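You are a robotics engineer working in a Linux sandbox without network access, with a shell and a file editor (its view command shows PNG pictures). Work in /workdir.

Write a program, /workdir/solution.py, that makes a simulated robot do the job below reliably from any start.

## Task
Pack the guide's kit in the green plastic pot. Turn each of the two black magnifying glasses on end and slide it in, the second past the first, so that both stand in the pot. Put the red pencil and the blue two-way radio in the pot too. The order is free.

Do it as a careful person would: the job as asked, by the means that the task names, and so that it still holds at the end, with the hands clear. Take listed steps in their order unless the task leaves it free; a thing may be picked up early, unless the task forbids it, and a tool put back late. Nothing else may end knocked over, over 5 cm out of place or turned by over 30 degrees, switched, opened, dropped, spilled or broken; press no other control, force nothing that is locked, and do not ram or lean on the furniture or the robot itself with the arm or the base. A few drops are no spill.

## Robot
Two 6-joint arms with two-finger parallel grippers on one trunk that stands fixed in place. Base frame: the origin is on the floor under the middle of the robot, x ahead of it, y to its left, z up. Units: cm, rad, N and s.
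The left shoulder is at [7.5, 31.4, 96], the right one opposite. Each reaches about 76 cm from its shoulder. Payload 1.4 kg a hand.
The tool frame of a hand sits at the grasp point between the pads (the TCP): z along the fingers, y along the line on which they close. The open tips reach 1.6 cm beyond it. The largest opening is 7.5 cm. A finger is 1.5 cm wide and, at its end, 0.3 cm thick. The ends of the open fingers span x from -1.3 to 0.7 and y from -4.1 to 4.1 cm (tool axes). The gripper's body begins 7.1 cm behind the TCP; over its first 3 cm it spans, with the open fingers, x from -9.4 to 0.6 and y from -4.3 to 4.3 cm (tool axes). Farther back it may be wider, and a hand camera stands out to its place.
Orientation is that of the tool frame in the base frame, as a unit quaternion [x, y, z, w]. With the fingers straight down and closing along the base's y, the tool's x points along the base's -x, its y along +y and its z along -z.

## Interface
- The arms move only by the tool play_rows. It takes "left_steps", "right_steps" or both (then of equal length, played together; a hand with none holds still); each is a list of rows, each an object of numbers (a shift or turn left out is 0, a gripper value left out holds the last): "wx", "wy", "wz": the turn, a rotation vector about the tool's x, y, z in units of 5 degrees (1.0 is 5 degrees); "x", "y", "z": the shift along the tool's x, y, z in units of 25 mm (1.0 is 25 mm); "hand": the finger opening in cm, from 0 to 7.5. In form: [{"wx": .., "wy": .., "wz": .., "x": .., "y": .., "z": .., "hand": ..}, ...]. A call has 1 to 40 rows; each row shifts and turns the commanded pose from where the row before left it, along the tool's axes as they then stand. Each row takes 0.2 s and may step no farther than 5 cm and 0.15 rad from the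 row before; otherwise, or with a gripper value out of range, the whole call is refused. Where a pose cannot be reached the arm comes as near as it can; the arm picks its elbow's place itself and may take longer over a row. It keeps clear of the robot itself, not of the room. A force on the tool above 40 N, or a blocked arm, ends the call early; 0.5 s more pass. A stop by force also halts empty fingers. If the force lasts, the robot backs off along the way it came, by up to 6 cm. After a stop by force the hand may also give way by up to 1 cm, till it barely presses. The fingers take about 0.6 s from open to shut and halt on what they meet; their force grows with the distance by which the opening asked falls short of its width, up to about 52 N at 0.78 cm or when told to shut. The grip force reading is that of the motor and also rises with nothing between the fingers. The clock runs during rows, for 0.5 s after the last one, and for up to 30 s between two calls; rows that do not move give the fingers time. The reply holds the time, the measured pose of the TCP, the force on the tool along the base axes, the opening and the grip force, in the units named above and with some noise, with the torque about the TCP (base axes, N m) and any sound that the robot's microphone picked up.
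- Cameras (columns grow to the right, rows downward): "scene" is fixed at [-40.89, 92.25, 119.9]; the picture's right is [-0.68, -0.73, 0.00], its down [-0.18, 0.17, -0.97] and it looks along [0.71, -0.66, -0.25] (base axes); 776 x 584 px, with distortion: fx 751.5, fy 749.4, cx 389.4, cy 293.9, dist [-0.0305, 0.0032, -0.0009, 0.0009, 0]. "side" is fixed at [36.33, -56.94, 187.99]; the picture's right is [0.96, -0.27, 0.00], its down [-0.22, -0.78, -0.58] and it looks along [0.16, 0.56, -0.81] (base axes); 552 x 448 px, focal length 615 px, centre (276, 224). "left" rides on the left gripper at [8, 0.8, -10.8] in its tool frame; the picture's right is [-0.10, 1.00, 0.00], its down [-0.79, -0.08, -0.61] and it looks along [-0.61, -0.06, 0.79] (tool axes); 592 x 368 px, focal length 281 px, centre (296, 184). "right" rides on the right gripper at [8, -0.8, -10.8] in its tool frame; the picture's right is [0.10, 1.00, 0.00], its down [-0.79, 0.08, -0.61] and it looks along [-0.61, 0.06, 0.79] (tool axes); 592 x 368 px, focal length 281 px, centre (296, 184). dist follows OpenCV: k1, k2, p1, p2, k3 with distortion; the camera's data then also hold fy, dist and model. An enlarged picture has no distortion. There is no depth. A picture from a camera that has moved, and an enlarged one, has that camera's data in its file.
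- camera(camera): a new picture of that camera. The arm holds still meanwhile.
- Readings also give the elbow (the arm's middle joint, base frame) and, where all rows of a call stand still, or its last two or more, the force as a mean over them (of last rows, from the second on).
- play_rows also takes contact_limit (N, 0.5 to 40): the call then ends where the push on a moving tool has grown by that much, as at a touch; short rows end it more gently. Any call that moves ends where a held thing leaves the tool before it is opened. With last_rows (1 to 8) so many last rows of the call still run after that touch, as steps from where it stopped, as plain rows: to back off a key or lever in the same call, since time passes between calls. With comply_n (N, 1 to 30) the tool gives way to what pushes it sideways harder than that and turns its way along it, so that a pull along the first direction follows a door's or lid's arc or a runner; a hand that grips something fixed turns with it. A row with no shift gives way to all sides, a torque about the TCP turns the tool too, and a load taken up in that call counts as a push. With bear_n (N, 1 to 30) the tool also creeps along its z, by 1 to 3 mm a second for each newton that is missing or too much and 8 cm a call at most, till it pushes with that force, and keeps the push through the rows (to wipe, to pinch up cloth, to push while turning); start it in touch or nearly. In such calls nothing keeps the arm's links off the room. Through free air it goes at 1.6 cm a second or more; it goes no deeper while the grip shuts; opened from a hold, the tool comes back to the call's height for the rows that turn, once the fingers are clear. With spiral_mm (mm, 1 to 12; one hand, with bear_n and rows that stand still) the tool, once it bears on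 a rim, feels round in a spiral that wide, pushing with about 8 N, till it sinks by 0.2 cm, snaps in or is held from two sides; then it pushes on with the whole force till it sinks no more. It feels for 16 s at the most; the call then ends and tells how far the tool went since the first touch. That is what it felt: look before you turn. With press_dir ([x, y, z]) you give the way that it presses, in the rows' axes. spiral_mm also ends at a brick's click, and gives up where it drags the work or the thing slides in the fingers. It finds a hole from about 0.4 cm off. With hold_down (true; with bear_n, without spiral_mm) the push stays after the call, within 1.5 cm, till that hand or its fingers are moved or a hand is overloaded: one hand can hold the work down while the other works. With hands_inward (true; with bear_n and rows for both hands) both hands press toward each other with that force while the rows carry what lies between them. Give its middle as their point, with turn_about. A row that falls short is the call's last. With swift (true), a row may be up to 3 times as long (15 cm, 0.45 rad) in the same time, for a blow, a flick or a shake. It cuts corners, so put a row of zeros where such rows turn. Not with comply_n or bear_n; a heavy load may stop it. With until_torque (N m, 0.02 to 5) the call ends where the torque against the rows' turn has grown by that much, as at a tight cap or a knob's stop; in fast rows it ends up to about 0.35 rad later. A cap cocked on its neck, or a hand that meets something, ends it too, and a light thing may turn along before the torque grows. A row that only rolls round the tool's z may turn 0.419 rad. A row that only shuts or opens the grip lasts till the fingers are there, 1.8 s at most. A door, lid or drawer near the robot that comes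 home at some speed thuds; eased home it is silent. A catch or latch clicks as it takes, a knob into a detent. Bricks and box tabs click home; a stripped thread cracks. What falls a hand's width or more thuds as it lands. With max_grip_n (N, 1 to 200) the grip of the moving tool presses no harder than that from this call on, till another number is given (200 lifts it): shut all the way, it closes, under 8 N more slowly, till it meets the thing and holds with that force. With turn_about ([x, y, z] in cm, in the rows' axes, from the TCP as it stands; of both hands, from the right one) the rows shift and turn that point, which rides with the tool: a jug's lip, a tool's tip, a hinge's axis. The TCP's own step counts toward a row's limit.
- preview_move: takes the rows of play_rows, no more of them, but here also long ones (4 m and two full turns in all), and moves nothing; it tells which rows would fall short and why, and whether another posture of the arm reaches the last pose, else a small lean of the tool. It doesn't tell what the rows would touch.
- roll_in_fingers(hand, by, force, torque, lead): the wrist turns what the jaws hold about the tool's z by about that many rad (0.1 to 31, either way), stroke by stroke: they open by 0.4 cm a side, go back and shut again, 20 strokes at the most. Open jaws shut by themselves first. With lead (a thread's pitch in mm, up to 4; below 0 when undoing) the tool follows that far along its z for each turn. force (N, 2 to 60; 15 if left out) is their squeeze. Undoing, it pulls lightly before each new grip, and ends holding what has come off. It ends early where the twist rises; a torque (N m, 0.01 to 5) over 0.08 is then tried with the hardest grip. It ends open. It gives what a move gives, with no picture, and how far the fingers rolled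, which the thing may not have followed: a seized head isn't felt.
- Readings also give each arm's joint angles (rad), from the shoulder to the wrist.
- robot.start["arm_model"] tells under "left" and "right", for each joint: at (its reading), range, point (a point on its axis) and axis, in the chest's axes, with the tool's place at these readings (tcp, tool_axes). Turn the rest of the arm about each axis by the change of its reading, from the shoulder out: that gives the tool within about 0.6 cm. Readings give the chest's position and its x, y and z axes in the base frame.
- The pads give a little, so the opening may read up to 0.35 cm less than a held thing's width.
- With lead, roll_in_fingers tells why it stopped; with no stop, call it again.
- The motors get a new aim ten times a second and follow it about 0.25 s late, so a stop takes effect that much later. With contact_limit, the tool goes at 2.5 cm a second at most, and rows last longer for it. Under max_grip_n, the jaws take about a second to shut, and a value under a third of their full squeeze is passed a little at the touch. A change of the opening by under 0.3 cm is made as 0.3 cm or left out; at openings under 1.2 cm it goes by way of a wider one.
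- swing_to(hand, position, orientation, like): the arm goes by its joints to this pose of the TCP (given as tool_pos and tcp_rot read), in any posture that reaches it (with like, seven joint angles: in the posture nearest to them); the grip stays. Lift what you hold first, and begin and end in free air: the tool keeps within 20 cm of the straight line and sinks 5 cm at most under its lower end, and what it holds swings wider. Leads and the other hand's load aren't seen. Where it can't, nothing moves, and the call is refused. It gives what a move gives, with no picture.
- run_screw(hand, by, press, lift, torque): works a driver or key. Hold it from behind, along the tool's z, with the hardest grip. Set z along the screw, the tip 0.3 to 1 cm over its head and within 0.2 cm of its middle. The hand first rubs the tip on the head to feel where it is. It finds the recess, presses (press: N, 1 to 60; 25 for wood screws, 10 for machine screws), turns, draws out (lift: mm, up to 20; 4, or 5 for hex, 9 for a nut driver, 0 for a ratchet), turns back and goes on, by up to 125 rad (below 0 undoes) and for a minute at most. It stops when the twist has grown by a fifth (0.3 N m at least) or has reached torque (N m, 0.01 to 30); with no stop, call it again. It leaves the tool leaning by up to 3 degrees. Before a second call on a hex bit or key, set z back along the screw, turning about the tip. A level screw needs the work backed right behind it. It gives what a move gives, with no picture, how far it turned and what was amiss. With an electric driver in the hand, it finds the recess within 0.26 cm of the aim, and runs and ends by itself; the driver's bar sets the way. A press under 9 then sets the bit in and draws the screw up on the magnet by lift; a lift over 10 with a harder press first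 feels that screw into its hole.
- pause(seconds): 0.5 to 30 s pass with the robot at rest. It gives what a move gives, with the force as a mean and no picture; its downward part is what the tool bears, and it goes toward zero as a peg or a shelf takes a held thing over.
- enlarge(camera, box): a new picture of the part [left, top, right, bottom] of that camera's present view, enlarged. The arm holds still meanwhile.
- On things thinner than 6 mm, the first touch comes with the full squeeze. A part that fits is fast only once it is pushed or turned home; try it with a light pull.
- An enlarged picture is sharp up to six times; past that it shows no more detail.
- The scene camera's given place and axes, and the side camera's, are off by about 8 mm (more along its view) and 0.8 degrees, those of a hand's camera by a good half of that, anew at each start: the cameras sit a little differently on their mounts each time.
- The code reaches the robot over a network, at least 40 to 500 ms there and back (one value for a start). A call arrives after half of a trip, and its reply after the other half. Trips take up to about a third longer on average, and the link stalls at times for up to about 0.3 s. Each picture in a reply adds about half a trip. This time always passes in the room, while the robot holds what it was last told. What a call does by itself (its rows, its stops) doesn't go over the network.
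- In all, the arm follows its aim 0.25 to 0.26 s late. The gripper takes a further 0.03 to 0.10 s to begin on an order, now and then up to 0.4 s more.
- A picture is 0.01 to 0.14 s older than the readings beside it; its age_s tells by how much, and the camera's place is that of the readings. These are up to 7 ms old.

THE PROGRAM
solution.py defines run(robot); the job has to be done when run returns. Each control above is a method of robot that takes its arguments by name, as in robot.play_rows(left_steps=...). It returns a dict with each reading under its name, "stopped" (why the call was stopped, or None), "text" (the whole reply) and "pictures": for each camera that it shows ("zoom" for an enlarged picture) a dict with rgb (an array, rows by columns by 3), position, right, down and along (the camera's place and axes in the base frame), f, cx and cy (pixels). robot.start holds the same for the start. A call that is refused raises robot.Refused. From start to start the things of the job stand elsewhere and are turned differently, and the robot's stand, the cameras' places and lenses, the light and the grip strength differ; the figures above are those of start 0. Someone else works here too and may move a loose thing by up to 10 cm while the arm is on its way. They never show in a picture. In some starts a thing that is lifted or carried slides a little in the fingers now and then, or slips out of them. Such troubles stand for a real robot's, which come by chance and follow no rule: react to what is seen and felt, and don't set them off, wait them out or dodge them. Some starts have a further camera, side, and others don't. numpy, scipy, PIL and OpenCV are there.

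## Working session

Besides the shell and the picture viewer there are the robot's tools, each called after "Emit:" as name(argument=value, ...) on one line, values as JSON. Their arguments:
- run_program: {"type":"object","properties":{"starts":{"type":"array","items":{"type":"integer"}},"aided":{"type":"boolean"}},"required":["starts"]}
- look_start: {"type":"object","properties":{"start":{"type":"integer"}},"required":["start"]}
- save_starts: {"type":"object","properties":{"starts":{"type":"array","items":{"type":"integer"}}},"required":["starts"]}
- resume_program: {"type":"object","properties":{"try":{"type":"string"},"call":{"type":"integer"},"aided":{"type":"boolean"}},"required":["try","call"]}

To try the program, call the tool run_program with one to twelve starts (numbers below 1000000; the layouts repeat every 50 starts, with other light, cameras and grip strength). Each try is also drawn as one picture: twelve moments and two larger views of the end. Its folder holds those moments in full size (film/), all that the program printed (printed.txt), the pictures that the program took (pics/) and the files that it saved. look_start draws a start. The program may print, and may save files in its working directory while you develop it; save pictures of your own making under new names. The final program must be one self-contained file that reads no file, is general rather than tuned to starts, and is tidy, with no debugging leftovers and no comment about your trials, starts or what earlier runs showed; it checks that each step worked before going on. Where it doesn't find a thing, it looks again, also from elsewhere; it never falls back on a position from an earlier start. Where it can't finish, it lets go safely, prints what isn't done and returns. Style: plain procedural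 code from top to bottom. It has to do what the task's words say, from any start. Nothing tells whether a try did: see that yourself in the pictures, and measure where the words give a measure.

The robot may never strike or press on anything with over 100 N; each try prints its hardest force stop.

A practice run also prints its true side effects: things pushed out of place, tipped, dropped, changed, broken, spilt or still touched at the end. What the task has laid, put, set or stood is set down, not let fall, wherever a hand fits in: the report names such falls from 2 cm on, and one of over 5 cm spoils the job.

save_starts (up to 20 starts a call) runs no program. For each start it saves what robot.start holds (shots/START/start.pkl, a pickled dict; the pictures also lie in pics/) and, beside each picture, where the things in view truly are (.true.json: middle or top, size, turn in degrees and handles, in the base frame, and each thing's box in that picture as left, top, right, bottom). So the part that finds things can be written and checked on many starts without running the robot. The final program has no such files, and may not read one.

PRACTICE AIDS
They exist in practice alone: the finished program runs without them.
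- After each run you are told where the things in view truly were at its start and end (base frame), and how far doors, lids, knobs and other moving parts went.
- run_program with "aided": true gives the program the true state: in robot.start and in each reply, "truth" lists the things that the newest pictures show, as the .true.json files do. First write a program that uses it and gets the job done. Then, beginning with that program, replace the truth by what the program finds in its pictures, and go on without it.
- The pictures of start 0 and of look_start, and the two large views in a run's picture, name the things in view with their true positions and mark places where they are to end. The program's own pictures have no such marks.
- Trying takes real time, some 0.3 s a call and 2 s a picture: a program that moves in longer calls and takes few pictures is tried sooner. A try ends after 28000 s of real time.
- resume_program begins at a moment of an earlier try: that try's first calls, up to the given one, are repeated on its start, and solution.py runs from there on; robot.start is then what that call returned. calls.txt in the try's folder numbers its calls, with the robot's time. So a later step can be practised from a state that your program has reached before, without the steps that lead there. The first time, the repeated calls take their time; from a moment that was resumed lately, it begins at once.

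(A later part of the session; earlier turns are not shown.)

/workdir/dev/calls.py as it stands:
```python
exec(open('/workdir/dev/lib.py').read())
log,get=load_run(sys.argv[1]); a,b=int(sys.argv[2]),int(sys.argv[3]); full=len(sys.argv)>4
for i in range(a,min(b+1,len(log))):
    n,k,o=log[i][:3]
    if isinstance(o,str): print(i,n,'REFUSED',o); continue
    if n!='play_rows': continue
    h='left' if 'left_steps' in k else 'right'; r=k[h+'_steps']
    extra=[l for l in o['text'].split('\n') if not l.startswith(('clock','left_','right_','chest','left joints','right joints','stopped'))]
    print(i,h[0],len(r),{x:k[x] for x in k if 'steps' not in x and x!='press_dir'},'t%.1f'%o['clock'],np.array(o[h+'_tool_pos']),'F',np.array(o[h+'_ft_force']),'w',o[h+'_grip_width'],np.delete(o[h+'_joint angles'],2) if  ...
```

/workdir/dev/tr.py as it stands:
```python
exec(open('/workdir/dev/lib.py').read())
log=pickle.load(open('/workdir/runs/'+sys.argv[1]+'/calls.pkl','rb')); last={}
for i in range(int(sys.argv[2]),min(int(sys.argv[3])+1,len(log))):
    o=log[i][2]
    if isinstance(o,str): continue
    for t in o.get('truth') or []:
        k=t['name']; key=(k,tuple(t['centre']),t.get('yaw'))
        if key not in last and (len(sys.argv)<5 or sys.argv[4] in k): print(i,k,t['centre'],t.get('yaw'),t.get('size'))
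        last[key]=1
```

```bash
cd /workdir && cat src/f_act.py; cat dev/main_lying.py; cat dev/build.py; cat dev/wrap.py
```

```text
# ---------------------------------------------------------------- looking about

def overlook(hand, aside=38):
    """A tool pose out of the way, from which the hand's camera sees the counter."""
    return shift([26, aside if hand == 'left' else -aside, 103]) @ pointing(0, 75 * DEG)


def survey(world):
    """Looks at the counter from several places, to fit the cameras and to map the room."""
    shots = [(world.now, hand, world.now['pictures'][hand]) for hand in HANDS]
    for hand in HANDS:
        raised = shift(max(102 - tool_pose(world, hand)[2, 3], 0) * Z) @ tool_pose(world, hand)
        with suppress(Setback):
            follow(world, hand, [raised, overlook(hand)], 3.0)
    for hand in HANDS:
        for aside in (6, 38):
            with suppress(Setback):
                follow(world, hand, [overlook(hand, aside)], 3.0)
            shots.append((world.now, hand, world.robot.camera(camera=hand)['pictures'][hand]))
        calibrate_mount(world, hand, [picture for _, name, picture in shots if name == hand])
    views = [take_view(world, name) for name in world.fixed]
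    for readings, hand, picture in shots:
        world.now = readings
        views.append(view_from(world, hand, picture))
    locate(world, views, world.things)
    map_room(world, [view for view in views if view.name in HANDS])
    for view in views:
        if view.name in world.fixed and sum(s.view is view for t in world.things for s in t.sightings) > 2:
            world.fixed[view.name].pose, world.fixed[view.name].spread = view.body.pose, spread_of(0.15, 0.2)
    world.error = {hand: np.eye(4) for hand in HANDS}


def park(world, hand):
    if np.linalg.norm(difference(tool_pose(world, hand), overlook(hand))[3:]) > 3:
        travel(world, hand, overlook(hand))
    set_grip(world, hand, 7.5)


def search(world, thing):
    """Looks for a thing that is out of sight, from one place after another."""
    if not thing.sightings:
        look(world, doubted=[thing])
    for hand, aside in [('left', 38), ('left', 6), ('right', 6), ('left', 22), ('right', 22)]:
        if thing.sightings:
            return
        park(world, other_hand(hand))
        travel(world, hand, overlook(hand, aside))
        set_grip(world, hand, 7.5)
        look(world, doubted=[thing])


def watch(world, hand, target, busy):
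    """Takes a free hand to where its camera sees the target well, and across the scene camera's line of sight.

    It keeps clear of the other arm at the tool poses busy, and out of the fixed cameras' way.
    """
    bearing, distance, rising, swing = combinations(np.arange(-100, 101, 10) * DEG, [32, 39, 46, 54, 62],
                                                    np.arange(15, 56, 10) * DEG, np.arange(-30, 31, 15) * DEG)
    eyes = target - distance[:, None] * pointing(bearing, rising)[:, :3, 2]
    tools = shift(eyes) @ pointing(bearing + swing, rising + 27 * DEG) @ shift(-world.mount[hand][:3, 3])
    around = obstacles(world) + arm_obstacle(world, other_hand(hand), busy, 4.5)
    cost = risk(world, around, hand, tools[:, None], 7.5) * 3
    lines = eyes[:, None] + (target - eyes)[:, None] * np.linspace(0.1, 0.6, 8)[:, None]
    cost += np.maximum(2 - gaps(world, around, lines, 0.0).min(1), 0) * 0.3
    centres, radii = arm_balls(world.shoulder[hand], tools, 7.5)
    sights = {name: unit(camera.pose[:3, 3] - target) for name, camera in world.fixed.items()}
    for name, sight in sights.items():
        nearest = target + np.maximum((centres - target) @ sight, 0)[..., None] * sight
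        cost += (2 if name == 'scene' else 1) * ramp((np.linalg.norm(centres - nearest, axis=-1) - radii).min(1), 9, 2)
    apart = np.abs(np.sin(bearing - np.arctan2(sights['scene'][1], sights['scene'][0])))
    cost += 4 * (1 - apart) ** 2 + 0.03 * distance + 1.5 * np.abs(rising - 38 * DEG) + np.abs(swing)
    for goal in tools[np.argsort(cost)[:min((cost < 12).sum(), 60):3]]:
        if plan_path(world, hand, goal, surroundings(world, hand)) is not None:
            return travel(world, hand, goal)
    return park(world, hand)


# ---------------------------------------------------------------- taking and putting

LIGHT_GRIP, FULL_GRIP = 10, 200


def holds(world, thing):
    return 0.4 * thing.shape.width < opening(world, thing.hand) < thing.shape.width + 0.6


def check_hold(world, thing):
    if not holds(world, thing):
        raise Setback(f'the {thing.name} is not in the fingers')


def close_in(world, thing, hand, grip):
    """Brings the open hand to the standoff of its grip, going by the pictures. Gives the grip's tool pose."""
    seen = settled(thing.shape, thing.pose, thing.rest)
    travel(world, hand, standoff(seen @ grip))
    for _ in range(3):
        look(world)
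        if not thing.sightings:
            raise Setback(f'the {thing.name} is not where it was')
        thing.pose = max(ends_of(thing), key=lambda pose: pose[:3, 2] @ seen[:3, 2])
        goal = settled(thing.shape, thing.pose, thing.rest) @ grip
        if np.linalg.norm(difference(goal, seen @ grip) * [8, 8, 8, 1, 1, 1]) > 3:
            raise Setback(f'the {thing.name} has been moved')
        off = difference(standoff(goal), tool_pose(world, hand))
        #D print('  hover off', off[:3] / DEG, off[3:])
        settle(world, hand, standoff(goal))
        if np.linalg.norm(off * [15, 15, 15, 1, 1, 1]) < 1.2:
            break
    return goal


def fetch(world, thing, hand, grip):
    """Takes a thing from the counter and lifts it a little. If it lies, the fingertips feel for the counter."""
    park(world, other_hand(hand))
    set_grip(world, hand, thing.shape.gap)
    flat = not upright(thing.rest)
    goal = shift(1.2 * flat * Z) @ close_in(world, thing, hand, grip)
    step(world, hand, goal)
    settle(world, hand, goal)
    if flat:
        touch_down(world, hand, 2.0)
        set_grip(world, hand, thing.shape.width + 0.8)
        touch_down(world, hand, 0.5)
    #D off = difference(shift(-1.2 * flat * Z) @ goal, tool_pose(world, hand)); print('  grasp off', off[:3] / DEG, off[3:])
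    thing.state, thing.hand, thing.in_hand = 'held', hand, inverse(grip)
    play(world, hand, [{'hand': 0.0}], max_grip_n=LIGHT_GRIP if has_fallen(thing) else FULL_GRIP)
    #D print('  width', opening(world, hand), world.now[hand + '_finger_force'])
    check_hold(world, thing)
    if has_fallen(thing):
        swing_upright(world, thing)
    else:
        rise(world, hand, 3.5)
    check_hold(world, thing)


def swing_upright(world, thing):
    """Lifts a fallen radio by its lightly held antenna, so that it comes to hang from it, and then grips it firmly."""
    with suppress(Setback):
        rise(world, thing.hand, HANG)
    play(world, thing.hand, [{'hand': 0.0}], max_grip_n=FULL_GRIP)
    thing.in_hand, thing.rest = inverse(hanging(inverse(thing.in_hand), thing.rest)), proper_rest(thing)
    check_hold(world, thing)
    #D before = thing.in_hand
    look(world)
    #D print('  swung', difference(thing.in_hand, before)[:3] / DEG, 'axis', thing.pose[:3, 2])


def note_release(world, thing):
    """Notes that a thing has left the fingers, into the pot or onto the counter."""
    thing.pose, thing.hand, thing.sightings = tool_pose(world, thing.hand) @ thing.in_hand, None, []
    thing.state = 'packed' if over_pot(world, thing) else 'counter'
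    if thing.state == 'counter':
        thing.pose = settled(thing.shape, thing.pose)


def over_pot(world, thing):
    return np.linalg.norm((middle_of(thing) - world.pot.pose[:3, 3])[:2]) < POT_RADIUS - 0.5


def let_go(world, thing):
    hand = thing.hand
    note_release(world, thing)
    for gap in (0.4, 1.2):
        with suppress(Setback):
            set_grip(world, hand, thing.shape.width + gap)


def put_down(world, thing, spot):
    hand = thing.hand
    park(world, other_hand(hand))
    travel(world, hand, shift(HOVER * Z) @ spot @ inverse(thing.in_hand))
    check_hold(world, thing)
    look(world)
    goal = spot @ inverse(thing.in_hand)
    settle(world, hand, shift(HOVER * Z) @ goal, 0.6)
    step(world, hand, shift(1.2 * Z) @ goal)
    settle(world, hand, shift(1.2 * Z) @ goal)
    touch_down(world, hand, 2.5)
    let_go(world, thing)
    set_grip(world, hand, thing.shape.gap)
    withdraw(world, hand)
    look(world)


def check_pot(world, place_before, leeway):
    if not world.pot.sightings or np.linalg.norm(world.pot.pose[:3, 3] - place_before) > leeway:
        raise Setback('the pot is not where it was')


def line_up(world, thing, berth):
    """Brings the held thing over its berth, going by the pictures. Gives the berth, rolled a little to suit it."""
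    pot = world.pot.pose[:3, 3]
    for _ in range(5):
        look(world, at_pot=True)
        check_hold(world, thing)
        check_pot(world, pot, 2.5)
        rolled = berth @ turn(Z, np.clip(difference(thing.pose, berth[0])[2], -8 * DEG, 8 * DEG))
        off = np.linalg.norm(difference(in_pot(world, rolled[0]), thing.pose) * [10, 10, 4, 1, 1, 0.15])
        #D d = difference(in_pot(world, rolled[0]), thing.pose); print('  line up', d[:3] / DEG, d[3:])
        if off < 0.55:
            break
        settle(world, thing.hand, in_pot(world, rolled[0]) @ inverse(thing.in_hand), 0.2)
    if off > 1.5:
        raise Setback(f'the {thing.name} cannot be lined up with the pot')
    return rolled


def check_way_in(world, thing, pot, leeway):
    """Makes sure that neither pot nor thing is pushed aside. Half hidden, the thing shows too poorly to steer by."""
    in_hand, error = thing.in_hand, dict(world.error)
    expected = tool_pose(world, thing.hand) @ in_hand
    look(world, at_pot=True)
    aside = np.linalg.norm((middle_of(thing) - middle_of(thing, expected))[:2])
    #D print('  aside %.1f pot %.1f' % (aside, np.linalg.norm(world.pot.pose[:3, 3] - pot)))
    thing.pose, thing.in_hand, world.error = expected, in_hand, error
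    check_hold(world, thing)
    check_pot(world, pot, 1.0)
    if aside > leeway:
        raise Setback(f'the {thing.name} has met something in the pot')


def insert(world, thing, berth):
    """Slides the held thing down into the pot and lets it go on the floor, or on what it meets just above that."""
    hand = thing.hand
    tools = in_pot(world, berth) @ inverse(thing.in_hand)
    path = plan_path(world, hand, tools[0], obstacles(world))
    if path is None:
        raise Setback(f'no clear way to the pot with the {thing.name}')
    watch(world, other_hand(hand), world.pot.pose[:3, 3] + 14 * Z, [*path[::4], standoff(tools[-1]), tools[-2]])
    travel(world, hand, tools[0])
    berth = line_up(world, thing, berth)
    pot = world.pot.pose[:3, 3]
    _, within, deep, down, leaning = tools = in_pot(world, berth) @ inverse(thing.in_hand)
    if clearance(world, surroundings(world, hand), hand, tools[-2:], opening(world, hand)).min() < -1:
        raise Setback(f'no room for the hand as the {thing.name} now sits in it')
    step(world, hand, within)
    check_way_in(world, thing, pot, 1.8)
    step(world, hand, deep, 1.0, 2.0)
    check_way_in(world, thing, pot, np.inf)
    with suppress(Setback):
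        step(world, hand, shift(1.0 * Z) @ down, 1.0, 1.5)
        step(world, hand, shift(0.2 * Z) @ leaning, 1.0, 1.5)
    let_go(world, thing)
    withdraw(world, hand)
    look(world, at_pot=True)


# ---------------------------------------------------------------- the job

MOST_STEPS, MOST_SETBACKS = 24, 8


def back_off(world, hand):
    """Gets a hand clear of what it is near: a load goes straight up, an empty hand back along its fingers."""
    thing = held_by(world, hand)
    if thing is not None and holds(world, thing):
        thing.pose = tool_pose(world, hand) @ thing.in_hand
        lack = COUNTER_Z + POT_HEIGHT * over_pot(world, thing) + 3.5 - balls_of(thing)[:, 2].min()
        if lack > 1:
            rise(world, hand, lack)
        return
    if thing is not None:
        note_release(world, thing)
        set_grip(world, hand, max(thing.shape.gap, min(opening(world, hand) + 1, 7.5)))
    tool = tool_pose(world, hand)
    if tool[2, 3] < COUNTER_Z + 4 or clearance(world, obstacles(world), hand, tool, opening(world, hand)) < 1.5:
        withdraw(world, hand)


def stand_back(world, doubted=()):
    """Takes the hands out of the way and finds out how things lie."""
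    for hand in HANDS:
        with suppress(Setback):
            back_off(world, hand)
    for hand in HANDS * 2:
        if held_by(world, hand) is None:
            with suppress(Setback):
                park(world, hand)
    look(world, doubted=doubted)


def attempt(world, action, thing):
    """Runs an action and recovers if it meets a setback. Tells whether it went well."""
    try:
        action(world, thing)
    except Setback as setback:
        print('Setback:', setback)
        stand_back(world)
        return False
    return True


def advance(world, thing):
    """One step toward the pot: takes the thing up, or puts it down again or in. Only what works leaves no mark."""
    #D dev_state(world, ('advance', thing.name))
    if thing.state == 'held':
        check_hold(world, thing)
    plan = plan_fetch(world, thing) if thing.state == 'counter' else onward_plan(world, thing)
    #D dev_plan(thing, plan)
    if not np.isfinite(plan.cost):
        raise Setback(f'the {thing.name} cannot be reached')
    failures = world.failures[plan.hand]
    if thing.state == 'counter':
        failures.append(thing.pose @ plan.grip)
        fetch(world, thing, plan.hand, plan.grip)
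    elif plan.berth is None:
        failures.append(plan.spot @ plan.grip)
        put_down(world, thing, plan.spot)
    else:
        failures.append(in_pot(world, plan.berth[0]) @ plan.grip)
        insert(world, thing, plan.berth)
    failures.pop()


def set_aside(world, thing):
    """Puts a held thing down on the best free spot that its hand reaches."""
    around, grip = obstacles(world, thing), inverse(thing.in_hand)
    spots, cost = free_spots(world, around, thing)
    cost += reach_costs(world, around, spots, grip[None], thing.shape.gap)[HANDS.index(thing.hand), :, 0]
    world.failures[thing.hand].append(spots[cost.argmin()] @ grip)
    put_down(world, thing, spots[cost.argmin()])


def pack(world, thing):
    """Works on one thing till it is seen in the pot. After too many setbacks it is left on the counter."""
    world.failures, setbacks = {hand: [] for hand in HANDS}, 0
    for _ in range(MOST_STEPS):
        if thing.state != 'held':
            attempt(world, search, thing)
            if thing.state == 'packed' or not thing.sightings:
                return
        setbacks += not attempt(world, advance, thing)
        if setbacks >= MOST_SETBACKS:
            break
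    for _ in range(4):
        if thing.state == 'held':
            attempt(world, set_aside, thing)


def packing_order(world):
    """What is left to pack: the glasses, the easier one first, then the radio, then the pencil."""
    def rank(thing):
        ease = plan_fetch(world, thing).cost if thing.kind == 'glass' and thing.pose is not None else np.inf
        return ('glass', 'radio', 'pencil').index(thing.kind), ease

    return sorted((thing for thing in in_state(world, 'counter') if thing is not world.pot), key=rank)


def run(robot):
    world = new_world(robot)
    survey(world)
    attempt(world, search, world.pot)
    if world.pot.pose is None:
        print('Not done: the pot was not found.')
        return
    for _ in range(2):
        order = packing_order(world)
        for thing in order:
            if not in_state(world, 'held'):
                pack(world, thing)
        if order:
            stand_back(world, doubted=world.things)
    missing = [thing.name for thing in world.things[1:] if thing.state != 'packed']
    print('Not in the pot: ' + ', '.join(missing) if missing else 'The kit is packed.')


def run(robot):
    world = new_world(robot)
    survey(world)
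    radio = world.things[4]
    rng = np.random.default_rng(int(abs(radio.pose[0, 3]) * 1000))
    while radio.state != 'held':
        attempt(world, advance, radio)
    grip = inverse(radio.in_hand)
    around = obstacles(world, radio)
    rests, radio.shape.rests, radio.rest = radio.shape.rests, radio.shape.rests[1:], radio.shape.rests[1]
    spots, cost = free_spots(world, around, radio)
    radio.shape.rests, radio.rest = rests, rests[0]
    spots = shift(spots[:, :3, 3] * [1, 1, 0] + [0, 0, 72.5]) @ frame(spots[:, :3, :3], np.zeros(3)) @ turn(X, 50 * DEG)
    spots[spots[:, 2, 2] < 0] = spots[spots[:, 2, 2] < 0] @ turn(X, -100 * DEG)
    cost = cost + reach_costs(world, around, spots, grip[None], 5.0)[HANDS.index(radio.hand), :, 0] + rng.random(len(cost))
    attempt(world, lambda w, t: put_down(w, t, spots[cost.argmin()]), radio)
    stand_back(world)
    print('radio axes up', radio.pose[2, :3].round(2))
    pack(world, radio)
    print('radio', radio.state)
import sys,glob,re
s=''.join(open(f).read() for f in sorted(glob.glob('/workdir/src/*.py')))
if len(sys.argv)>1:
    s=re.sub(r'(?m)^(\s*)#D ',r'\1',s)
    for f in sys.argv[2:]: s+='\n'+open(f).read()
    s+=open('/workdir/dev/wrap.py').read()
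else:
    s=re.sub(r'(?m)^\s*#D .*\n','',s).rstrip()+'\n'
compile(s,'solution.py','exec')
open('/workdir/solution.py','w').write(s); print(len(s.splitlines()),'lines')


# ---- dev wrapper
import pickle as _pk, time as _tm, traceback as _tb
_run = run
_print = print; _LOG = []
def print(*a):
    _LOG.append(' '.join(str(x) for x in a))
    if not _LOG[-1].startswith(('[', ' ')): _print(f'[{len(DBG.log)}]', _LOG[-1][:200])
    elif type(DBG.r).__name__ == 'Replay': _print(_LOG[-1])
_KIND={'coloured pencil':'pencil','magnifying glass':'glass','plastic plant pot':'pot','two-way radio':'radio'}
_CENTRE={'pencil':[0,0,6.275],'glass':[0,0,9.15],'pot':[0,0,6],'radio':[0,0,9.25]}
def dev_plan(thing, p):
    if not np.isfinite(p.cost): print(f'[{len(DBG.log)}] PLAN', thing.name, thing.state, 'NONE'); return
    print(f'[{len(DBG.log)}] PLAN', thing.name, thing.state, p.hand, 'transfer %s' % p.spot[:2, 3].round() if p.berth is None else 'insert at %s' % p.berth[0, :2, 3].round(1), 'cost %.1f dip %.0f s %.1f' % (p.cost, np.degrees(np.arcsin(-p.grip[2, 2])), p.grip[2, 3]))
def dev_look(world, views):
    tr = []
    for n, k, o in DBG.log[-len(views):]:
        if not isinstance(o, str) and o.get('truth'):
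            t = o['truth']; tr += t.get('things', []) if isinstance(t, dict) else t
    out = f'[{len(DBG.log)}] look'; e0 = np.zeros(3)
    for t in world.things:
        if t.pose is None: out += f' {t.kind}:NONE'; continue
        if not t.sightings and t.state == 'counter': continue
        out += f" {t.kind[:3]}/{t.state[0]}:" + ''.join(s.view.name[:2] + str(min(int(s.quality * 10), 9)) for s in t.sightings)
        c = place(t.pose, np.array([_CENTRE[t.kind]]))[0]
        es = [c - np.array(x['centre']) for x in tr if _KIND.get(x.get('name')) == t.kind]
        if es:
            e = min(es, key=np.linalg.norm)
            if t.kind == 'pot': e0 = e; out += str([(x['centre'][:2], x['yaw']) for x in tr if _KIND.get(x.get('name')) == 'pot'][0]).replace(' ', '')
            else: e = e - e0
            if t.state != 'counter' or np.abs(e).max() > 0.8: out += '(%.1f %.1f %.1f)' % tuple(e)
    out += ' err ' + ' '.join(str((difference(tool_pose(world, h), read_pose(world.now, h))[:3] / DEG).round().astype(int)) for h in HANDS)
    print(out)
    DBG.looks.append((len(DBG.log), [(v.name, v.body.pose @ v.mount, v.focal, v.centre) for v in views], [(t.kind, t.state, t.pose) for t in world.things]))
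def dev_state(world, tag):
    import copy
    w = copy.copy(world); w.robot = None; w.now = {k: v for k, v in world.now.items() if k not in ('pictures', 'truth', 'arm_model')}
    w.fixed = {n: SimpleNamespace(**{**vars(f), 'picture': {**f.picture, 'rgb': np.zeros(f.picture['rgb'].shape[:2] + (0,))}}) for n, f in world.fixed.items()}
    w.things = [SimpleNamespace(**{**vars(t), 'shape': None, 'sightings': []}) for t in world.things]; w.pot = w.things[0]
    if w.room is not None: DBG.room = w.room
    w.room = None
    DBG.states.append((len(DBG.log), tag, _pk.dumps(w)))
class _Rec:
    def __init__(s, r): s.r = r; s.Refused = r.Refused; s.start = r.start; s.log = [('start', {}, s._strip(r.start))]; s.looks = []; s.states = []; s.room = None
    def _strip(s, o): return {**o, 'pictures': {c: {k: v for k, v in p.items() if k != 'rgb'} for c, p in o['pictures'].items()}}
    def __getattr__(s, n):
        def f(**k):
            t0 = _tm.time()
            try: o = getattr(s.r, n)(**k)
            except s.Refused as e:
                s.log.append((n, k, str(e))); raise
            s.log.append((n, k, {**s._strip(o), 'real': _tm.time() - t0})); return o
        return f
def run(robot):
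    global DBG
    np.set_printoptions(precision=1, suppress=True, linewidth=170)
    r = DBG = _Rec(robot); t = _tm.time(); c = _tm.process_time()
    try: _run(r)
    except Exception: _LOG.append(_tb.format_exc()); _print('CRASH', _tb.format_exc()[-500:])
    finally:
        if type(robot).__name__ != 'Replay':
            _pk.dump(r.log, open('calls.pkl', 'wb')); _pk.dump(r.looks, open('looks.pkl', 'wb')); _pk.dump((r.states, r.room), open('states.pkl', 'wb')); open('log.txt', 'w').write('\n'.join(_LOG) + '\n')
        _print('real', round(_tm.time() - t), 'cpu', round(_tm.process_time() - c))
```

```bash
cd /workdir && python3 dev/build.py dbg dev/main_lying.py && cp -r src src_v3
```

```text
1743 lines
```

Emit:
run_program(starts=[13,18,19,20], aided=true)

```text
start 13: the program ran to its end; ended at 207 s after 150 calls; force stops 0; side effects: none; picture: runs/016_start13/film.png
truly, at the start (base frame, cm): magnifying glass middle [40.4, 24.6, 70.6], turned 120.0 degrees; plastic plant pot middle [57.9, -10.7, 76.0], turned -89.0 degrees; magnifying glass middle [37.9, 4.2, 70.6], turned 144.0 degrees; coloured pencil middle [38.6, -12.2, 70.4], turned -93.0 degrees; two-way radio middle [47.5, -29.9, 79.2], turned 40.0 degrees; award certificate stand middle [56.0, 50.3, 92.0], turned -88.0 degrees; computer mouse middle [40.2, 50.3, 71.9], turned -60.0 degrees
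truly, at the end (base frame, cm): magnifying glass middle [40.4, 24.6, 70.6], turned 120.0 degrees; plastic plant pot middle [57.9, -10.7, 76.0], turned -89.0 degrees; magnifying glass middle [37.8, 4.2, 70.6], turned 144.0 degrees; coloured pencil middle [38.6, -12.2, 70.4], turned -93.0 degrees; two-way radio middle [56.4, -11.4, 79.6], turned 116.0 degrees; award certificate stand middle [56.0, 50.3, 92.0], turned -88.0 degrees
[47] radio axes up [-0.  1.  0.]
[66] Setback: stopped in row 1 (right hand): the held thing left the tool; the commanded pose is now the measured one
[151] radio packed
real 553 cpu 32

start 18: the program ran to its end; ended at 167 s after 139 calls; force stops 0; side effects: none; picture: runs/016_start18/film.png
truly, at the start (base frame, cm): magnifying glass middle [55.1, 37.4, 70.6], turned 180.0 degrees; plastic plant pot middle [62.5, 8.5, 76.0], turned 82.0 degrees; magnifying glass middle [48.5, 11.4, 70.6], turned -90.0 degrees; coloured pencil middle [45.3, -14.6, 70.4], turned -8.0 degrees; two-way radio middle [58.6, -8.9, 79.2], turned 42.0 degrees; computer mouse middle [50.2, 58.3, 71.9], turned -60.0 degrees; award certificate stand middle [66.0, 58.3, 92.0], turned -88.0 degrees
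truly, at the end (base frame, cm): magnifying glass middle [55.1, 37.4, 70.6], turned 180.0 degrees; plastic plant pot middle [62.5, 8.6, 76.0], turned 82.0 degrees; magnifying glass middle [48.5, 11.4, 70.6], turned -90.0 degrees; coloured pencil middle [45.3, -14.6, 70.4], turned -8.0 degrees; two-way radio middle [60.4, 9.3, 79.6], turned 71.0 degrees; award certificate stand middle [66.0, 58.3, 92.0], turned -88.0 degrees
truly, parts that move: binocular cupboard door turns from 0 (shut) to 100 (open) degrees: 0 at the start, 0 to 0 on the way, 0 at the end
[51] radio axes up [0. 1. 0.]
[140] radio packed
real 438 cpu 29

start 19: the program ran to its end; ended at 179 s after 149 calls; force stops 0; side effects: none; picture: runs/016_start19/film.png
truly, at the start (base frame, cm): magnifying glass middle [52.4, 36.3, 70.6], turned -42.0 degrees; plastic plant pot middle [62.2, 12.7, 76.0], turned 126.0 degrees; magnifying glass middle [41.2, 12.8, 70.6], turned -107.0 degrees; coloured pencil middle [41.3, -5.6, 70.4], turned -67.0 degrees; two-way radio middle [54.0, -19.6, 79.2], turned 159.0 degrees; computer mouse middle [45.2, 63.4, 71.9], turned -60.0 degrees; award certificate stand middle [61.0, 63.4, 92.0], turned -88.0 degrees
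truly, at the end (base frame, cm): magnifying glass middle [52.4, 36.3, 70.6], turned -42.0 degrees; plastic plant pot middle [62.2, 12.7, 76.0], turned 126.0 degrees; magnifying glass middle [41.2, 12.8, 70.6], turned -107.0 degrees; coloured pencil middle [41.3, -5.6, 70.4], turned -67.0 degrees; two-way radio middle [60.4, 13.3, 79.6], turned -106.0 degrees
truly, parts that move: binocular cupboard door turns from 0 (shut) to 100 (open) degrees: 0 at the start, 0 to 0 on the way, 0 at the end
[57] radio axes up [-0.  1.  0.]
[150] radio packed
real 470 cpu 30

start 20: the program ran to its end; ended at 108 s after 96 calls; force stops 0; side effects: none; picture: runs/016_start20/film.png
truly, at the start (base frame, cm): magnifying glass middle [55.7, 34.5, 70.6], turned -159.0 degrees; plastic plant pot middle [64.9, 4.2, 76.0], turned -166.0 degrees; magnifying glass middle [48.5, 15.8, 70.6], turned -90.0 degrees; coloured pencil middle [48.4, -8.5, 70.4], turned -63.0 degrees; two-way radio middle [66.1, -26.6, 79.2], turned -82.0 degrees; computer mouse middle [50.2, 62.7, 71.9], turned -60.0 degrees
truly, at the end (base frame, cm): magnifying glass middle [55.7, 34.5, 70.6], turned -159.0 degrees; plastic plant pot middle [64.9, 4.1, 76.0], turned -166.0 degrees; magnifying glass middle [48.5, 15.8, 70.6], turned -90.0 degrees; coloured pencil middle [48.4, -8.5, 70.4], turned -63.0 degrees; two-way radio middle [63.1, 2.9, 79.6], turned -60.0 degrees
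[34] Setback: stopped in row 8 (right hand): the held thing left the tool; the commanded pose is now the measured one
[45] radio axes up [ 0. -0.  1.]
[97] radio packed
real 274 cpu 20
```

```bash
cd /workdir && for s in 13 18 19 20; do echo == $s; grep -E "PLAN|swung|Setback|width|radio axes" runs/016_start$s/log.txt | cut -c1-170; done
```

```text
== 13
[13] PLAN radio counter right insert at [-2.  -0.7] cost 1.1 dip 30 s 15.3
  width 1.05 50.5
radio axes up [-0.  1.  0.]
[47] PLAN radio counter right insert at [-2.2  0. ] cost 3.5 dip 42 s 15.4
  width 1.14 16.7
Setback: stopped in row 1 (right hand): the held thing left the tool; the commanded pose is now the measured one
[73] PLAN radio counter right insert at [-2.1 -0.4] cost 3.0 dip 42 s 15.3
  width 1.14 18.6
  swung [ -2.  -12.6  -5.5] axis [-0.2 -0.2  0.9]
[94] PLAN radio held right transfer [ 44. -20.] cost 3.6 dip 70 s 14.5
[110] PLAN radio counter right insert at [-2.  -0.7] cost 1.1 dip 30 s 15.3
  width 1.05 51.0
[121] PLAN radio held right insert at [-2.  -0.7] cost 0.5 dip 30 s 15.3
== 18
[13] PLAN radio counter left insert at [-2.   0.7] cost 1.1 dip 30 s 15.3
  width 1.06 56.0
radio axes up [0. 1. 0.]
[51] PLAN radio counter right transfer [ 54. -14.] cost 4.2 dip 36 s 15.3
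  width 1.09 21.5
  swung [ -4.9 -23.9 -10.9] axis [-0.2  0.3  0.9]
[73] PLAN radio held right transfer [ 49. -32.] cost 3.8 dip 86 s 15.3
[92] PLAN radio counter right insert at [-2.   0.7] cost 1.2 dip 20 s 15.3
  width 1.02 56.0
[108] PLAN radio held right insert at [-2.   0.7] cost 0.5 dip 20 s 15.3
== 19
[13] PLAN radio counter left insert at [-1.6 -1.4] cost 1.2 dip 20 s 15.3
  width 1.03 58.5
radio axes up [-0.  1.  0.]
[57] PLAN radio counter right transfer [ 49. -14.] cost 4.0 dip 18 s 15.3
  width 1.15 20.9
  swung [ -0.3 -11.5  32.5] axis [-0.2 -0.3  0.9]
[79] PLAN radio held right transfer [ 49. -14.] cost 3.4 dip 86 s 13.8
[99] PLAN radio counter left insert at [-2.   0.7] cost 1.1 dip 30 s 15.3
  width 1.01 58.5
[118] PLAN radio held left insert at [-2.   0.7] cost 0.5 dip 30 s 15.3
== 20
[13] PLAN radio counter right insert at [-1.9 -1.1] cost 1.2 dip 20 s 15.3
  width 1.01 55.7
Setback: stopped in row 8 (right hand): the held thing left the tool; the commanded pose is now the measured one
radio axes up [ 0. -0.  1.]
[45] PLAN radio counter right insert at [-1.9 -1.1] cost 1.2 dip 20 s 15.3
  width 1.01 55.9
[64] PLAN radio held right insert at [-1.9 -1.1] cost 0.5 dip 20 s 15.3
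```

View /workdir/runs/016_start18/film.png

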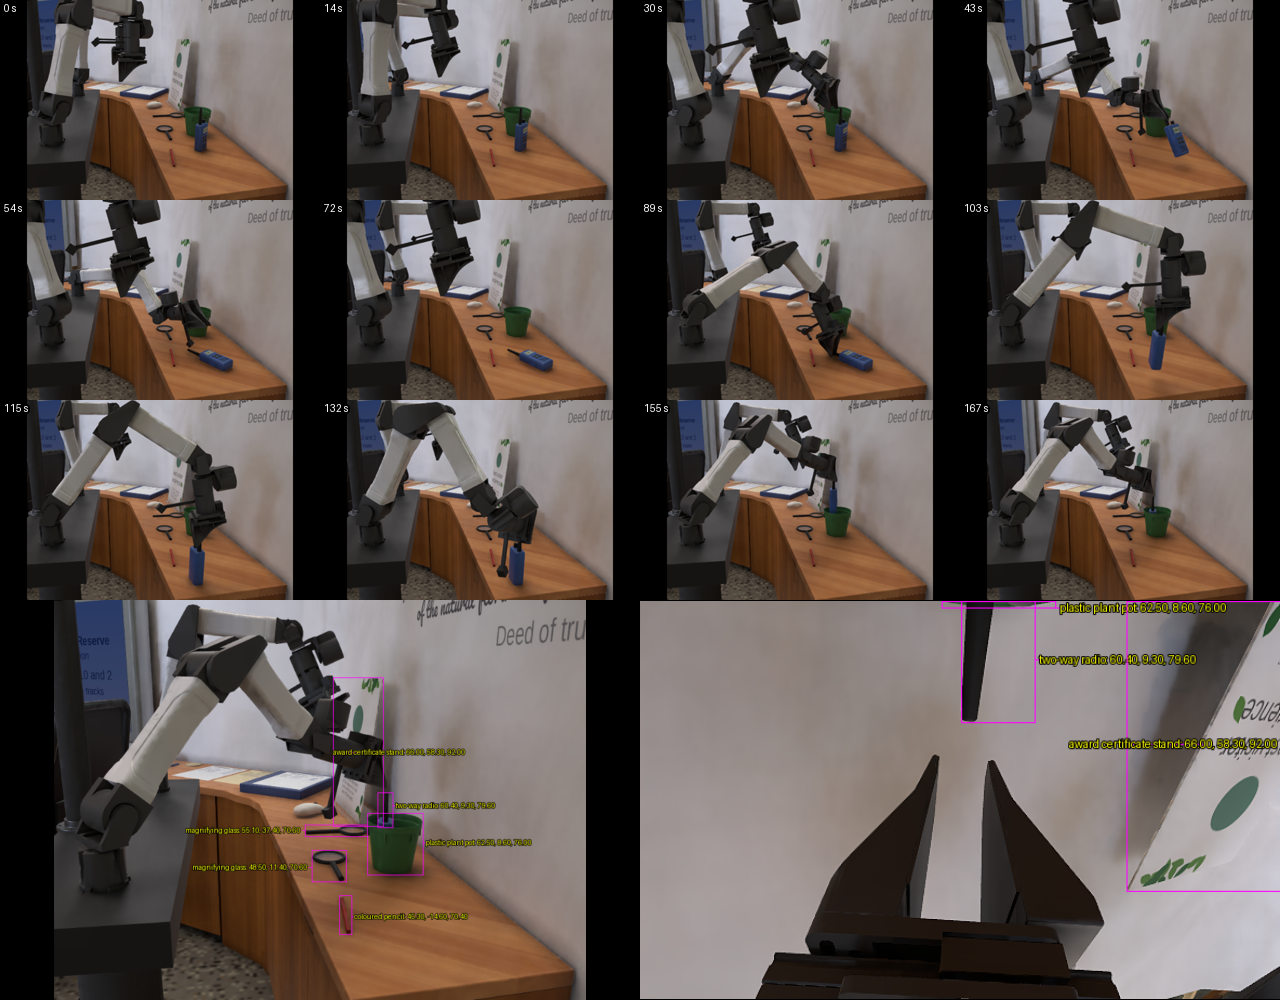

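```bash
cd /workdir && python3 dev/calls.py runs/016_start13 58 70 f | cut -c1-220; python3 dev/tr.py runs/016_start13 58 76 radio | cut -c1-200; echo; python3 dev/calls.py runs/016_start20 26 37 f | cut -c1-220
```

```text
58 r 4 {} t86.6 [54.55 14.29 73.58] F [ 0.4 -0.6  0.8] w 5.01 [ 0.72  1.28  1.01  0.02  1.29 -0.85] 
59 r 1 {} t87.5 [54.39 14.46 73.53] F [-1.  -1.7  2.2] w 5.01 [ 0.72  1.28  1.01  0.02  1.29 -0.85] 
60 r 9 {'bear_n': 3} t90.0 [54.45 14.55 73.29] F [-5.4 -5.5  5.2] w 5.01 [ 0.72  1.29  1.    0.02  1.29 -0.85] 
61 r 1 {} t91.3 [54.46 14.58 72.67] F [-3.7 -4.9  2.3] w 1.8 [ 0.72  1.31  0.98  0.03  1.29 -0.85] 
62 r 4 {'bear_n': 3} t92.8 [54.57 14.7  72.62] F [-6.1 -6.5  4.6] w 1.8 [ 0.72  1.32  0.97  0.03  1.29 -0.85] 
63 r 1 {'max_grip_n': 10} t94.2 [54.63 14.71 72.53] F [-4.5 -5.   4.5] w 1.14 [ 0.72  1.32  0.98  0.01  1.29 -0.85] 
64 r 13 {} t98.1 [53.26 13.46 86.85] F [ 5.7  4.3 -3.3] w 1.11 [ 0.72  1.02  0.92  0.44  1.29 -0.84] 
65 r 1 {'max_grip_n': 200} t99.1 [53.58 13.7  87.67] F [-0.9 -0.7  0.1] w 0.0 [ 0.72  1.01  0.92  0.42  1.29 -0.84] stopped in row 1 (right hand): the held thing left the tool; the commanded pose is now the measured one
66 r 1 {} t100.4 [53.58 13.69 87.67] F [-3.4 -3.7 -0.2] w 4.98 [ 0.72  1.01  0.92  0.42  1.29 -0.84] 
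67 r 30 {} t107.2 [ 26.34 -38.04 102.76] F [-1.3  2.3 -2.8] w 4.98 [-0.39 -0.28  1.87  1.28  1.44 -0.42] 
68 r 1 {} t108.3 [ 26.36 -38.02 102.85] F [-1.4  0.8 -2.3] w 7.47 [-0.39 -0.28  1.86  1.29  1.44 -0.42] 

27 r 1 {} t37.6 [ 61.3  -25.39  89.55] F [ 5.6  0.  -1.6] w 5.0 [ 0.07  0.56  2.04 -0.74  1.52 -0.05] 
28 r 4 {} t39.0 [ 65.1  -24.94  88.02] F [-7.4 -1.   2.1] w 5.0 [ 0.08  0.71  1.88 -0.76  1.53 -0.04] 
29 r 1 {} t39.8 [ 65.3 -24.9  87.3] F [-7.6 -2.1  2.6] w 5.0 [ 0.08  0.73  1.86 -0.74  1.53 -0.04] 
30 r 1 {} t40.7 [ 65.26 -24.8   87.14] F [-4.8 -0.6  1.4] w 5.0 [ 0.08  0.73  1.85 -0.73  1.53 -0.04] 
31 r 1 {'max_grip_n': 200} t41.9 [ 65.25 -24.72  87.13] F [-1.9 -0.2  2.7] w 1.01 [ 0.08  0.73  1.85 -0.73  1.53 -0.03] 
32 r 3 {} t43.1 [ 64.58 -24.8   88.62] F [ 3.6  0.  -3.5] w 1.13 [ 0.08  0.66  1.85 -0.61  1.53 -0.04] 
33 r 17 {} t46.1 [ 61.53 -22.4   91.74] F [ 0.   0.5 -0.5] w 0.0 [ 0.1   0.56  1.58  0.1   1.39 -0.32] stopped in row 8 (right hand): the held thing left the tool; the commanded pose is now the measured one
34 r 1 {} t47.4 [ 61.53 -22.4   91.75] F [1.6 0.4 0.4] w 5.0 [ 0.1   0.56  1.58  0.1   1.39 -0.32] 
35 r 26 {} t53.2 [ 26.21 -37.98 103.62] F [-1.1  1.6  0.2] w 5.0 [-0.39 -0.29  1.84  1.31  1.46 -0.39] 
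36 r 1 {} t54.2 [ 26.22 -37.92 103.54] F [-1.   0.   0.1] w 7.5 [-0.38 -0.29  1.84  1.31  1.46 -0.39] Traceback (most recent call last):
  File "/workdir/dev/tr.py", line 2, in <module>
    log=pickle.load(open('/workdir/runs/'+sys.argv[1]+'/calls.pkl','rb')); last={}
                    ~~~~^^^^^^^^^^^^^^^^^^^^^^^^^^^^^^^^^^^^^^^^^^^^^^^^
FileNotFoundError: [Errno 2] No such file or directory: '/workdir/runs/runs/016_start13/calls.pkl'
```

```bash
cd /workdir && python3 dev/tr.py 016_start13 58 76 radio | cut -c1-200; python3 dev/calls.py runs/016_start13 84 92 f | cut -c1-220; cat runs/016_start13/printed.txt | head -20; sed -n 60,68p runs/016_start13/calls.txt | cut -c1-250
```

```text
58 two-way radio [53.3, 20.3, 71.7] 174.0 [5.8, 3.4, 18.5]
61 two-way radio [53.3, 20.2, 71.7] 175.0 [5.8, 3.4, 18.5]
62 two-way radio [53.4, 20.2, 71.7] 175.0 [5.8, 3.4, 18.5]
63 two-way radio [53.7, 20.2, 71.7] 177.0 [5.8, 3.4, 18.5]
64 two-way radio [53.5, 14.6, 80.6] 150.0 [5.8, 3.4, 18.5]
65 two-way radio [54.7, 8.0, 79.2] 153.0 [5.8, 3.4, 18.5]
66 two-way radio [49.7, 2.8, 71.7] 148.0 [5.8, 3.4, 18.5]
84 r 9 {'bear_n': 3} t129.3 [47.72 -2.65 72.25] F [-4.2 -4.   7.4] w 4.98 [ 0.53  0.86  1.9  -0.35  1.29 -0.47] 
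85 r 1 {} t130.4 [47.67 -2.63 72.11] F [-4.2 -3.9  5.7] w 1.77 [ 0.53  0.87  1.9  -0.35  1.29 -0.47] 
86 r 4 {'bear_n': 3} t131.9 [47.68 -2.63 72.1 ] F [-4.6 -3.6  7.3] w 1.77 [ 0.53  0.87  1.9  -0.35  1.29 -0.47] 
87 r 1 {'max_grip_n': 10} t133.3 [47.89 -2.44 72.07] F [-4.6 -3.9  5.2] w 1.14 [ 0.53  0.87  1.89 -0.37  1.28 -0.47] 
88 r 13 {} t136.6 [46.82 -3.06 88.33] F [-0.5 -1.2 -4.9] w 1.11 [ 0.53  0.46  1.76  0.24  1.29 -0.47] 
89 r 1 {'max_grip_n': 200} t138.0 [46.89 -3.14 88.36] F [ 0.7  1.1 -4.5] w 1.05 [ 0.53  0.46  1.76  0.24  1.29 -0.47] 
[47] radio axes up [-0.  1.  0.]
[66] Setback: stopped in row 1 (right hand): the held thing left the tool; the commanded pose is now the measured one
[151] radio packed
real 553 cpu 32
60 90.0 s play_rows
61 91.3 s play_rows
62 92.8 s play_rows
63 94.2 s play_rows
64 98.1 s play_rows
65 99.1 s play_rows
66 100.4 s play_rows
67 107.2 s play_rows
68 108.3 s play_rows
```

```bash
cd /workdir && cat > dev/main_noside.py <<'E'

_new_world = new_world
def new_world(robot):
    world = _new_world(robot)
    world.fixed.pop('side', None)
    return world
E
python3 dev/build.py dbg dev/main_noside.py
```

```text
1727 lines
```

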